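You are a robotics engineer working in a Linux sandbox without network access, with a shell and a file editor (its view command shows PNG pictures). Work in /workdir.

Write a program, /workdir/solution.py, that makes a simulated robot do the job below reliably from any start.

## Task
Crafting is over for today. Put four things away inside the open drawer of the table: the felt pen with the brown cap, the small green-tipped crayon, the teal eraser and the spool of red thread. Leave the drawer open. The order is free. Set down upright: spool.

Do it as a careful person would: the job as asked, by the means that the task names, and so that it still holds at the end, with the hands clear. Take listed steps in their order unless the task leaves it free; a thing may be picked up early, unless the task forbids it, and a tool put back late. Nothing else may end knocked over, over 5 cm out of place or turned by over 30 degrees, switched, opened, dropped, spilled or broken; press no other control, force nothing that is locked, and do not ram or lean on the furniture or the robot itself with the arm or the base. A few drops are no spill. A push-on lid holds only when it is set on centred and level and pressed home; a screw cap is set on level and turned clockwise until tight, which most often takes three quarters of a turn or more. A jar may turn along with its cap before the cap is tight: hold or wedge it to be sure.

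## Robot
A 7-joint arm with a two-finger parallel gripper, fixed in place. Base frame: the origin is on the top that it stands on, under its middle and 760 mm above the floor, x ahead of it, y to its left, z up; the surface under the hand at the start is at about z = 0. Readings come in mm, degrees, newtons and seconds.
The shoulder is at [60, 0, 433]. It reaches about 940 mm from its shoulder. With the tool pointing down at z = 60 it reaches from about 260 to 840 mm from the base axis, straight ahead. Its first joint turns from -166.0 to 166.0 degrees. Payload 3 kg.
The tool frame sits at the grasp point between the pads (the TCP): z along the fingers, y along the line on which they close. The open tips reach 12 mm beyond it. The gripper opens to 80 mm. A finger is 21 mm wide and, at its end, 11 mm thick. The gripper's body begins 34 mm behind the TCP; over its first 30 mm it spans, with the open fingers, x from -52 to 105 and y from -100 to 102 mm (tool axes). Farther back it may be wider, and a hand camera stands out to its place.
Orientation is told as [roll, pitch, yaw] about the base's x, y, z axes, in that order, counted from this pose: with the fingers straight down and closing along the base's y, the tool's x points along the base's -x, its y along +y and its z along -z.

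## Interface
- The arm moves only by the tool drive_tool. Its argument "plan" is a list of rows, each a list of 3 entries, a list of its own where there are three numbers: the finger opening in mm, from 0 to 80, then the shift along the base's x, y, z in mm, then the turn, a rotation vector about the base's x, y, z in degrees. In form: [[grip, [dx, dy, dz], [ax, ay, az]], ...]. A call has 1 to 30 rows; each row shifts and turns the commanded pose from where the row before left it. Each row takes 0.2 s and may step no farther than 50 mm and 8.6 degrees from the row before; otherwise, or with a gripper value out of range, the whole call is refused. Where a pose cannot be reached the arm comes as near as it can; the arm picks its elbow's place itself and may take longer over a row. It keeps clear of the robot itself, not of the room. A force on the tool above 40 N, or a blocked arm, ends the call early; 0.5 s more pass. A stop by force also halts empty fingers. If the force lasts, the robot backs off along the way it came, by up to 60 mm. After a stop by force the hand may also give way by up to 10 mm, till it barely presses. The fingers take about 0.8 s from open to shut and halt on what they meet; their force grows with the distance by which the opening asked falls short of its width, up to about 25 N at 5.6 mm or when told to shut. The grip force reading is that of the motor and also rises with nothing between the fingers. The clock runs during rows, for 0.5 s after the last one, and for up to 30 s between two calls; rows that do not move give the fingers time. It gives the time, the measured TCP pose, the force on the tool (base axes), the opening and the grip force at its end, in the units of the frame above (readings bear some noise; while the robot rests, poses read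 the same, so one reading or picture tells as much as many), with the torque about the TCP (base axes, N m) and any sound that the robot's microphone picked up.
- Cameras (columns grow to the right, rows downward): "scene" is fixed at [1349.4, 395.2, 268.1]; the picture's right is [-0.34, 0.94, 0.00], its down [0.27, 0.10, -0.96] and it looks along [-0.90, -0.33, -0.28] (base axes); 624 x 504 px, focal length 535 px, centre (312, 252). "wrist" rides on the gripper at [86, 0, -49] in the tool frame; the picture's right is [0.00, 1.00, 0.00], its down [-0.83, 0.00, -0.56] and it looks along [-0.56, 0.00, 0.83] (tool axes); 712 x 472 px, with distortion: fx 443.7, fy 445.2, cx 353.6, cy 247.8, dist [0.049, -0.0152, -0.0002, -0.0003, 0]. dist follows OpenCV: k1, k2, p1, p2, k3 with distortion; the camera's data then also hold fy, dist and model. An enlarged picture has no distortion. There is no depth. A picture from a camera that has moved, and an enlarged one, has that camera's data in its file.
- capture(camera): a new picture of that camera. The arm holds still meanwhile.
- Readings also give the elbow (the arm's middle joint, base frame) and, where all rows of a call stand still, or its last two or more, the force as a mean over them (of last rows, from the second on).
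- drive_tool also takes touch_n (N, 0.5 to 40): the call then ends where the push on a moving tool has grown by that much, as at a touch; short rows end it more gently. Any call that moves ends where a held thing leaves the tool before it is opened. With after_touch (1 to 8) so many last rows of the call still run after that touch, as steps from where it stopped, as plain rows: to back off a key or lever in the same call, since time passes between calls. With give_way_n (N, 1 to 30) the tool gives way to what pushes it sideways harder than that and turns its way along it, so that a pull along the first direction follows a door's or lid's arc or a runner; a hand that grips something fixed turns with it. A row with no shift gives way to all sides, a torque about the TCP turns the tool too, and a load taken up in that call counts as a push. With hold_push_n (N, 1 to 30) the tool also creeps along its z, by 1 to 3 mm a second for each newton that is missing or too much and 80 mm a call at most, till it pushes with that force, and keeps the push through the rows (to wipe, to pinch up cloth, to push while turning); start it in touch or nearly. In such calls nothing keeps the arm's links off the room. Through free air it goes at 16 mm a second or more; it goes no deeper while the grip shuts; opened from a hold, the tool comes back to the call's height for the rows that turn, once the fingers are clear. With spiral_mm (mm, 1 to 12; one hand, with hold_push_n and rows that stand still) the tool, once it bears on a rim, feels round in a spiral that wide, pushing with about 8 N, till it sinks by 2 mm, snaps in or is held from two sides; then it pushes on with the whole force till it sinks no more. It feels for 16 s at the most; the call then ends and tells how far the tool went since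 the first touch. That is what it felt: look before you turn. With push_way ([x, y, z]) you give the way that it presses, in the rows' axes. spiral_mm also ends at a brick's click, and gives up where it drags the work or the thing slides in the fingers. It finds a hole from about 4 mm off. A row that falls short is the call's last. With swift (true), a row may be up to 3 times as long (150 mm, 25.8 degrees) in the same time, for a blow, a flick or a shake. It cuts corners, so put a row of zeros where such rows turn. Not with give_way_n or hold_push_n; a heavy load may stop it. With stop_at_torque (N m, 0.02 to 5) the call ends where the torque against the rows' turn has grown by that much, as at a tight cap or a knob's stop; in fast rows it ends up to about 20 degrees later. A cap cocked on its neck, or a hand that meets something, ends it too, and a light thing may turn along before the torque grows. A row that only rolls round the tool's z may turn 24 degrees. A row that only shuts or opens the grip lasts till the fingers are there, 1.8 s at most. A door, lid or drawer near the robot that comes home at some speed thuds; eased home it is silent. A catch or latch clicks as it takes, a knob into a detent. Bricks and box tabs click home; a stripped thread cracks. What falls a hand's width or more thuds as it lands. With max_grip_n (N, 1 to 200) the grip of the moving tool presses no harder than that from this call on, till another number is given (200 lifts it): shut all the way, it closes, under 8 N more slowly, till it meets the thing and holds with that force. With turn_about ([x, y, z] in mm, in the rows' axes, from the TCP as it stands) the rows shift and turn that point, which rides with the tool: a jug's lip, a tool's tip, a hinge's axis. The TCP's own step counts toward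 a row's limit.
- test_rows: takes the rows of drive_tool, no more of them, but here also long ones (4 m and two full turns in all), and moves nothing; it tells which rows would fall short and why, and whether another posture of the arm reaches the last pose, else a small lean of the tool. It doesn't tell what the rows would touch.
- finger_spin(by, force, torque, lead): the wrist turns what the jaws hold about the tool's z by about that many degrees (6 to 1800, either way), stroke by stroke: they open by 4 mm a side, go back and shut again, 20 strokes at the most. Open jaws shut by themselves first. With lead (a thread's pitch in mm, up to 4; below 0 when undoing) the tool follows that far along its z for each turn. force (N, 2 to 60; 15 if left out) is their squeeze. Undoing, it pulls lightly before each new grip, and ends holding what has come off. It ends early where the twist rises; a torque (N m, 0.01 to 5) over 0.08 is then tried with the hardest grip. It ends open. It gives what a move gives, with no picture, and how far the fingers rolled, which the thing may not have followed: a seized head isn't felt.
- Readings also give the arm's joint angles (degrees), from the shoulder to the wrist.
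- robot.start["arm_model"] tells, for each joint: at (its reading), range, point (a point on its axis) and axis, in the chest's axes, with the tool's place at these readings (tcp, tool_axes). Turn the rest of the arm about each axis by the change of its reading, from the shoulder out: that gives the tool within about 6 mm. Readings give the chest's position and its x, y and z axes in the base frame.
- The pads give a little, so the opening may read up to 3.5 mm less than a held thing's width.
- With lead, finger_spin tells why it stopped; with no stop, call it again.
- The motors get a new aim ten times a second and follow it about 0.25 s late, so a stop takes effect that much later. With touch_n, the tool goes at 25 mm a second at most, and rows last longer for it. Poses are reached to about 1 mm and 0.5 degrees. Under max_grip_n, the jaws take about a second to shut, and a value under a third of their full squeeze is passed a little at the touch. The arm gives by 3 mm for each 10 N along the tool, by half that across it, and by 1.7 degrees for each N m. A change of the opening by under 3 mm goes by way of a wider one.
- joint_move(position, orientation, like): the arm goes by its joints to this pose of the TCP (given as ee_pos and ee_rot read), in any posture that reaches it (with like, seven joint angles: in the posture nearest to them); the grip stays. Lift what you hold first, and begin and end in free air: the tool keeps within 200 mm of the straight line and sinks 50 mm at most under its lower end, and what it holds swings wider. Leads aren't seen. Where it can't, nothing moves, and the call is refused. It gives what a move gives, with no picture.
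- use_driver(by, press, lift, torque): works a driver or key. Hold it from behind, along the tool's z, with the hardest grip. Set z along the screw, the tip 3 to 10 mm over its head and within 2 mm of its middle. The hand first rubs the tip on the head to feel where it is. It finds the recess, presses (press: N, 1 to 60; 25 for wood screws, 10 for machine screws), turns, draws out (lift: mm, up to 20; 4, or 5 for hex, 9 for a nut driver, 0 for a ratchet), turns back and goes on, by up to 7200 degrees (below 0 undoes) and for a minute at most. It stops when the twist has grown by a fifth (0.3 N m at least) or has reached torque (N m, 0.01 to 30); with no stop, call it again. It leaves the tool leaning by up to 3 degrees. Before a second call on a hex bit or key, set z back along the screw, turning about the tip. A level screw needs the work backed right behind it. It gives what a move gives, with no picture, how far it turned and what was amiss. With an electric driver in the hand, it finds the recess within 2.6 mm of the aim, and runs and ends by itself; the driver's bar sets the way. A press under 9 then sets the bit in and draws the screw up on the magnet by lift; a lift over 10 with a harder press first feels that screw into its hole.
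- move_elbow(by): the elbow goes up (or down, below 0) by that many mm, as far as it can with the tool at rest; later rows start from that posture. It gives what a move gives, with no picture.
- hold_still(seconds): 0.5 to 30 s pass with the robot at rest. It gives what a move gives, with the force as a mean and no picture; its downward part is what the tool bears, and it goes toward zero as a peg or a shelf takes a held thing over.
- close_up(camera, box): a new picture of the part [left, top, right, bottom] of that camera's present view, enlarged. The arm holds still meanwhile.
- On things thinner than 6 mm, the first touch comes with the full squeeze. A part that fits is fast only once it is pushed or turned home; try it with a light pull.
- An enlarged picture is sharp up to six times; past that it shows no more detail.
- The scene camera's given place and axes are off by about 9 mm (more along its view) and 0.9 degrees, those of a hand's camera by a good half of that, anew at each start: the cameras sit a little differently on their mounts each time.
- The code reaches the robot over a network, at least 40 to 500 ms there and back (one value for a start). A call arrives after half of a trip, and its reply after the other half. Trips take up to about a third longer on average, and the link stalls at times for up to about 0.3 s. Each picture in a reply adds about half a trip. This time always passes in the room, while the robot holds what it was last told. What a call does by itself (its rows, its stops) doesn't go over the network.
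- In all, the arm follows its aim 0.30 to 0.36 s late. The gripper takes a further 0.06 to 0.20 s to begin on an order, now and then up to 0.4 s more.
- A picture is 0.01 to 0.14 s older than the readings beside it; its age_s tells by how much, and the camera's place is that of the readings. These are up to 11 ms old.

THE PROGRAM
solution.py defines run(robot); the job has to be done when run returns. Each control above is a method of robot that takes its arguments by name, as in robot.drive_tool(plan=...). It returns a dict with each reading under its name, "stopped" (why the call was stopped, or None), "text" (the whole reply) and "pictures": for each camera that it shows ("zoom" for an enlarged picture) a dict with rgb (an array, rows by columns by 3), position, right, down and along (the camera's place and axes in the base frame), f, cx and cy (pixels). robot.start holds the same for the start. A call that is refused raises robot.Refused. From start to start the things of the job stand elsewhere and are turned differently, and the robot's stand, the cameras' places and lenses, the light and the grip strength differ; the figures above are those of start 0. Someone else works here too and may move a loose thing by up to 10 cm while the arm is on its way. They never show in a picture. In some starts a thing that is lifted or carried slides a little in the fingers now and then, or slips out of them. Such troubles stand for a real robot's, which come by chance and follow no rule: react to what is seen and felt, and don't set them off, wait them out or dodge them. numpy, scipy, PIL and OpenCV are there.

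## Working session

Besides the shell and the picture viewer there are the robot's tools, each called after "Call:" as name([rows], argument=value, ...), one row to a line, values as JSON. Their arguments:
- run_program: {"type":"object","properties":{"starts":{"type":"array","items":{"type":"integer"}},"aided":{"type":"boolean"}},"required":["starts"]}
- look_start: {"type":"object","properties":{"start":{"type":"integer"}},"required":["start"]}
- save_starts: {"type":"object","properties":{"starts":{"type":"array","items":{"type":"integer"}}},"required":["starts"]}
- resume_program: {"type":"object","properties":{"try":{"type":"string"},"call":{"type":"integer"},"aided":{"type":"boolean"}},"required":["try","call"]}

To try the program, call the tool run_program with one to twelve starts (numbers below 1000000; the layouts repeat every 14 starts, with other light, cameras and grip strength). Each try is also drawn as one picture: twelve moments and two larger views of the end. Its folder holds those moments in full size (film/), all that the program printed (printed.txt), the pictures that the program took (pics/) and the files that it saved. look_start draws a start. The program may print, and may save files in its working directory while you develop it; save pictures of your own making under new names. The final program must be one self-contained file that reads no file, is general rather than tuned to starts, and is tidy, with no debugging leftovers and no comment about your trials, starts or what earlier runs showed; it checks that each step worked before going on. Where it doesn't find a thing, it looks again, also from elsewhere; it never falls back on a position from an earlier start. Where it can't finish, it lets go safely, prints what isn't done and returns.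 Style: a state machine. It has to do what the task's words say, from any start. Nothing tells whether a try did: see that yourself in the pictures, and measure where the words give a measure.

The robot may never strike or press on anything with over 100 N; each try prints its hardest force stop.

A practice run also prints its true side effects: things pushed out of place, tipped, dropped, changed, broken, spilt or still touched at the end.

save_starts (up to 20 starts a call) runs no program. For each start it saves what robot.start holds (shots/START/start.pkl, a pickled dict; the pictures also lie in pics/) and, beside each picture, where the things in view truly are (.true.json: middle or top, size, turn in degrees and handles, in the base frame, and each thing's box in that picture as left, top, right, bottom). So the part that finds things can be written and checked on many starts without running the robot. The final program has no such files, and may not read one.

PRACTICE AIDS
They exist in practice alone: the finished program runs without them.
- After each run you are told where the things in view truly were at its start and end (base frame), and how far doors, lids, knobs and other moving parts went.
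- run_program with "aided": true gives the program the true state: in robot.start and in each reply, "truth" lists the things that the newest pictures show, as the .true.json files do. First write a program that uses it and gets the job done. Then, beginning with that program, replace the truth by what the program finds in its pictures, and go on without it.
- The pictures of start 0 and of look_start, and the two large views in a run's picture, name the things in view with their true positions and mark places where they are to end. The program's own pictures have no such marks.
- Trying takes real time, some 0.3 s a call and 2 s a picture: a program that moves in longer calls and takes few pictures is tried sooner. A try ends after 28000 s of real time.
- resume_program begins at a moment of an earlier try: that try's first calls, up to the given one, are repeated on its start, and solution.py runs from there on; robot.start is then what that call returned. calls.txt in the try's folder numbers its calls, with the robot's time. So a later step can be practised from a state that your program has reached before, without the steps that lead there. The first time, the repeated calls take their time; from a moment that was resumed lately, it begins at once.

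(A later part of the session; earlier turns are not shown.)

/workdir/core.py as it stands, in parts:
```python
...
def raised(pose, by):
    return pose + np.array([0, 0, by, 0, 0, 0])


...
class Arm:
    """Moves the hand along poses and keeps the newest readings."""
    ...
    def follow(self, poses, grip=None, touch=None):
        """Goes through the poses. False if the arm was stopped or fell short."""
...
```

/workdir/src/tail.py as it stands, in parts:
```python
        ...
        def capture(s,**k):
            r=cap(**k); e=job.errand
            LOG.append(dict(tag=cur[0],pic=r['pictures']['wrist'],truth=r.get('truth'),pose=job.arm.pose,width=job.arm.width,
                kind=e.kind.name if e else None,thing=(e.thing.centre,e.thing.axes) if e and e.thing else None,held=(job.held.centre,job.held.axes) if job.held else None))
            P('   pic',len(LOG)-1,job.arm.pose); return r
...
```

Call:
resume_program(try="011_start11", call=175)

```text
start 11: the program ran to its end; ended at 419 s after 12 calls; force stops 0; side effects: crayon is still touched; picture: runs/012_start11/film.png
truly, at the start (base frame, mm): felt pen middle [613.0, 251.0, 21.0], turned 53.0 degrees; table left drawer top [250.0, -200.0, -113.0], turned 0.0 degrees; crayon middle [552.0, 116.0, 4.0], turned -3.0 degrees; eraser middle [334.0, 57.0, 6.0], turned -40.0 degrees; thread spool middle [544.0, 71.0, 22.0], turned 95.0 degrees; card fence middle [550.0, 250.0, 16.0], turned -36.0 degrees; bamboo board middle [566.0, 311.0, 8.0], turned -7.0 degrees; pen cap middle [676.0, 204.0, 22.0], turned 53.0 degrees; art brush middle [133.0, 262.0, 5.0], turned 4.0 degrees; art brush middle [145.0, 292.0, 5.0], turned 1.0 degrees; foam egg middle [335.0, 502.0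, 27.0], turned -70.0 degrees
truly, at the end (base frame, mm): felt pen middle [296.0, -264.0, -108.0], turned -150.0 degrees; table left drawer top [250.0, -200.0, -113.0], turned 0.0 degrees; crayon middle [256.0, -278.0, -87.0], turned 90.0 degrees; eraser middle [305.0, -189.0, -107.0], turned -100.0 degrees; thread spool middle [324.0, -257.0, -91.0], turned -25.0 degrees; left table drawer middle [250.0, -213.0, -90.0], slid to 310.0 (shut 0.0, open 310.0); crayon middle [192.0, -273.0, -109.0], turned 24.0 degrees; pen cap middle [257.0, -196.0, -107.0], turned -150.0 degrees; crayon middle [362.0, -245.0, -109.0], turned -23.0 degrees
truly, parts that move: left table drawer slides from 0 (shut) to 310 (open) mm: 310 at the start, 310 to 310 on the way, 310 at the end; wire stand turns from 0 (shut) to 125 (open) degrees: -0 at the start, -0 to -0 on the way, -0 at the end; right table drawer slides from 0 (shut) to 310 (open) mm: 0 at the start, 0 to 0 on the way, 0 at the end; glue gun trigger turns from 0 (shut) to 24 (open) degrees: -0 at the start, -0 to -0 on the way, -0 at the end
start 393.0 [287.5 -68.3  73.  -63.3  -0.    0.1] [-105   50   50  163 -116   41  118] [46.4, -284.3, 591.4] 6.9 
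elbow 394.1 [287.5 -68.2  73.  -63.8  -0.    0.1] [-105   50   50  163 -116   41  119] [46.4, -284.3, 591.4] 6.9 
clock: 394.1
ee_pos: [287.5, -68.2, 73.0]
ee_rot: [-0.1, 0.0, -63.8]
contact_force: [0.2, 0.9, -0.9]
ft_torque: [-0.02, -0.01, -0.02]
gripper_width: 6.9
grasp_force: 23.2
joint angles: [-105.2, 50.7, 50.0, 163.3, -116.3, 41.5, 119.1]
elbow: [46.4, -284.3, 591.4]
out of reach, approached as far as th
elbow 395.2 [287.5 -68.3  73.  -63.8  -0.    0.1] [-105   50   50  163 -116   41  119] [46.4, -284.3, 591.4] 6.9 
out 397.2 [420.5 -70.5  90.3 -60.   -0.3   0.1] [-90  56  58 147 -95  46 109] [128.4, -288.3, 571.2] 6.9 
elbow 400.2 [420.3 -70.9  90.5 -59.9  -0.3   0.3] [-12  25  -1 156 -15  -1  61] [263.5, -51.5, 684.7] 6.9 
True
swing 402.4 [420.4 -71.1  90.9 -59.9  -0.3   0.4] [ -3  25   0 154  31   0  24] [269.0, -11.5, 684.0] 6.9 
True
above 405.5 [ 256.8 -277.6   71.8  -90.2   -0.1    0.1] [-55  29   6 158  26  -7  14] [196.9, -180.1, 669.9] 6.9 
elbow 406.6 [ 256.9 -277.6   71.8  -90.2   -0.1    0.1] [-55  29   6 158  26  -7  14] [196.9, -180.1, 669.9] 6.9 
down 410.4 [ 254.8 -279.   -76.1  -90.1   -0.    -0.5] [-62  61   9 140  21 -22  12] [218.6, -274.9, 515.8] 6.9 
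up 414.1 [ 256.6 -279.8   72.7  -89.7    0.2    0.4] [-54  28   6 157  27  -6  13] [198.0, -175.8, 672.5] 6.9 
True
swing 415.4 [ 256.3 -279.3   72.9  -90.1   -0.2    0. ] [-55  29   9 156  39  -7   3] [196.8, -178.0, 669.7] 6.9 
down 419.1 [ 255.9 -278.6  -76.8  -90.1   -0.2    0. ] [-64  61  12 138  30 -23   4] [217.9, -275.5, 508.4] 6.9
```

```bash
cd /workdir; cat > /tmp/probe.py <<'E'

def run(robot):
    np.set_printoptions(precision=1,suppress=True,linewidth=200)
    a=Arm(robot)
    def P(t): print(t,a.reading['clock'],a.pose,np.int32(a.reading['joint angles']),a.reading['contact_force'],a.reading['ft_torque'],(a.reading['stopped'] or '')[:50])
    P('start')
    p=a.pose
    for k in range(1,10):
        a.follow([raised(p,-k)],touch=2); P(k)
        if a.reading['stopped']: break
    robot.capture(camera='scene')
    robot.close_up(camera='scene',box=[60,150,320,380])
E
cat core.py /tmp/probe.py > solution.py
```

```text
(no output)
```

Call:
resume_program(try="011_start11", call=84)

```text
start 11: the program ran to its end; ended at 209 s after 8 calls; force stops 0; side effects: none; picture: runs/013_start11/film.png
truly, at the start (base frame, mm): felt pen middle [613.0, 251.0, 21.0], turned 53.0 degrees; table left drawer top [250.0, -200.0, -113.0], turned 0.0 degrees; crayon middle [552.0, 116.0, 4.0], turned -3.0 degrees; eraser middle [334.0, 57.0, 6.0], turned -40.0 degrees; thread spool middle [544.0, 71.0, 22.0], turned 95.0 degrees; card fence middle [550.0, 250.0, 16.0], turned -36.0 degrees; bamboo board middle [566.0, 311.0, 8.0], turned -7.0 degrees; pen cap middle [676.0, 204.0, 22.0], turned 53.0 degrees; art brush middle [133.0, 262.0, 5.0], turned 4.0 degrees; art brush middle [145.0, 292.0, 5.0], turned 1.0 degrees; foam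 egg middle [335.0, 502.0, 27.0], turned -70.0 degrees
truly, at the end (base frame, mm): felt pen middle [296.0, -264.0, -108.0], turned -150.0 degrees; table left drawer top [250.0, -200.0, -113.0], turned 0.0 degrees; crayon middle [552.0, 116.0, 4.0], turned -3.0 degrees; eraser middle [243.0, 23.0, 6.0], turned -54.0 degrees; thread spool middle [544.0, 71.0, 22.0], turned 95.0 degrees; pen cap middle [257.0, -196.0, -107.0], turned -150.0 degrees; left table drawer middle [250.0, -213.0, -90.0], slid to 310.0 (shut 0.0, open 310.0); art brush middle [133.0, 262.0, 5.0], turned 4.0 degrees; art brush middle [145.0, 292.0, 5.0], turned 1.0 degrees; crayon middle [362.0, -245.0, -109.0], turned -23.0 degrees; crayon middle [192.0, -273.0, -109.0], turned 24.0 degrees; card fence middle [550.0, 250.0, 16.0], turned -36.0 degrees; water bowl middle [140.0, 385.0, 25.0], turned 0.0 degrees; bamboo board middle [566.0, 311.0, 8.0], turned -7.0 degrees
truly, parts that move: left table drawer slides from 0 (shut) to 310 (open) mm: 310 at the start, 310 to 310 on the way, 310 at the end; wire stand turns from 0 (shut) to 125 (open) degrees: -0 at the start, -0 to -0 on the way, -0 at the end; right table drawer slides from 0 (shut) to 310 (open) mm: 0 at the start, 0 to 0 on the way, 0 at the end; glue gun trigger turns from 0 (shut) to 24 (open) degrees: -0 at the start, -0 to -0 on the way, -0 at the end
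start 202.6 [252.7   9.6  20.6 -53.9  16.1  11.9] [-48  54  40 158  71 -21 -30] [-0.3, 0.0, -1.0] [0.0, -0.01, -0.03] 
1 203.6 [252.8   9.3  19.5 -53.9  16.2  11.8] [-48  54  40 158  70 -21 -29] [0.2, 0.9, -0.9] [-0.02, -0.01, -0.02] 
2 204.6 [252.1  10.   18.3 -53.9  16.2  11.8] [-48  55  40 158  70 -22 -29] [0.1, -0.4, -0.6] [0.0, -0.02, 0.03] 
3 205.6 [252.8   9.5  18.6 -53.9  16.2  11.8] [-48  54  40 158  70 -21 -29] [0.1, 0.8, 0.2] [0.0, 0.01, 0.01] 
4 206.6 [252.   10.2  16.4 -54.   15.8  12.2] [-47  55  39 158  70 -21 -29] [0.2, 0.3, -0.2] [0.01, -0.01, -0.01] 
5 207.5 [252.9   9.3  15.3 -53.9  16.2  11.8] [-48  55  40 158  69 -22 -29] [0.1, -0.1, -0.6] [-0.03, -0.01, -0.02] 
6 208.9 [252.9   9.4  14.9 -53.9  16.2  11.8] [-48  55  40 158  69 -22 -29] [-0.3, 0.2, 0.7] [0.01, 0.0, 0.0] stopped in row 1: the force on the tool changed by
```

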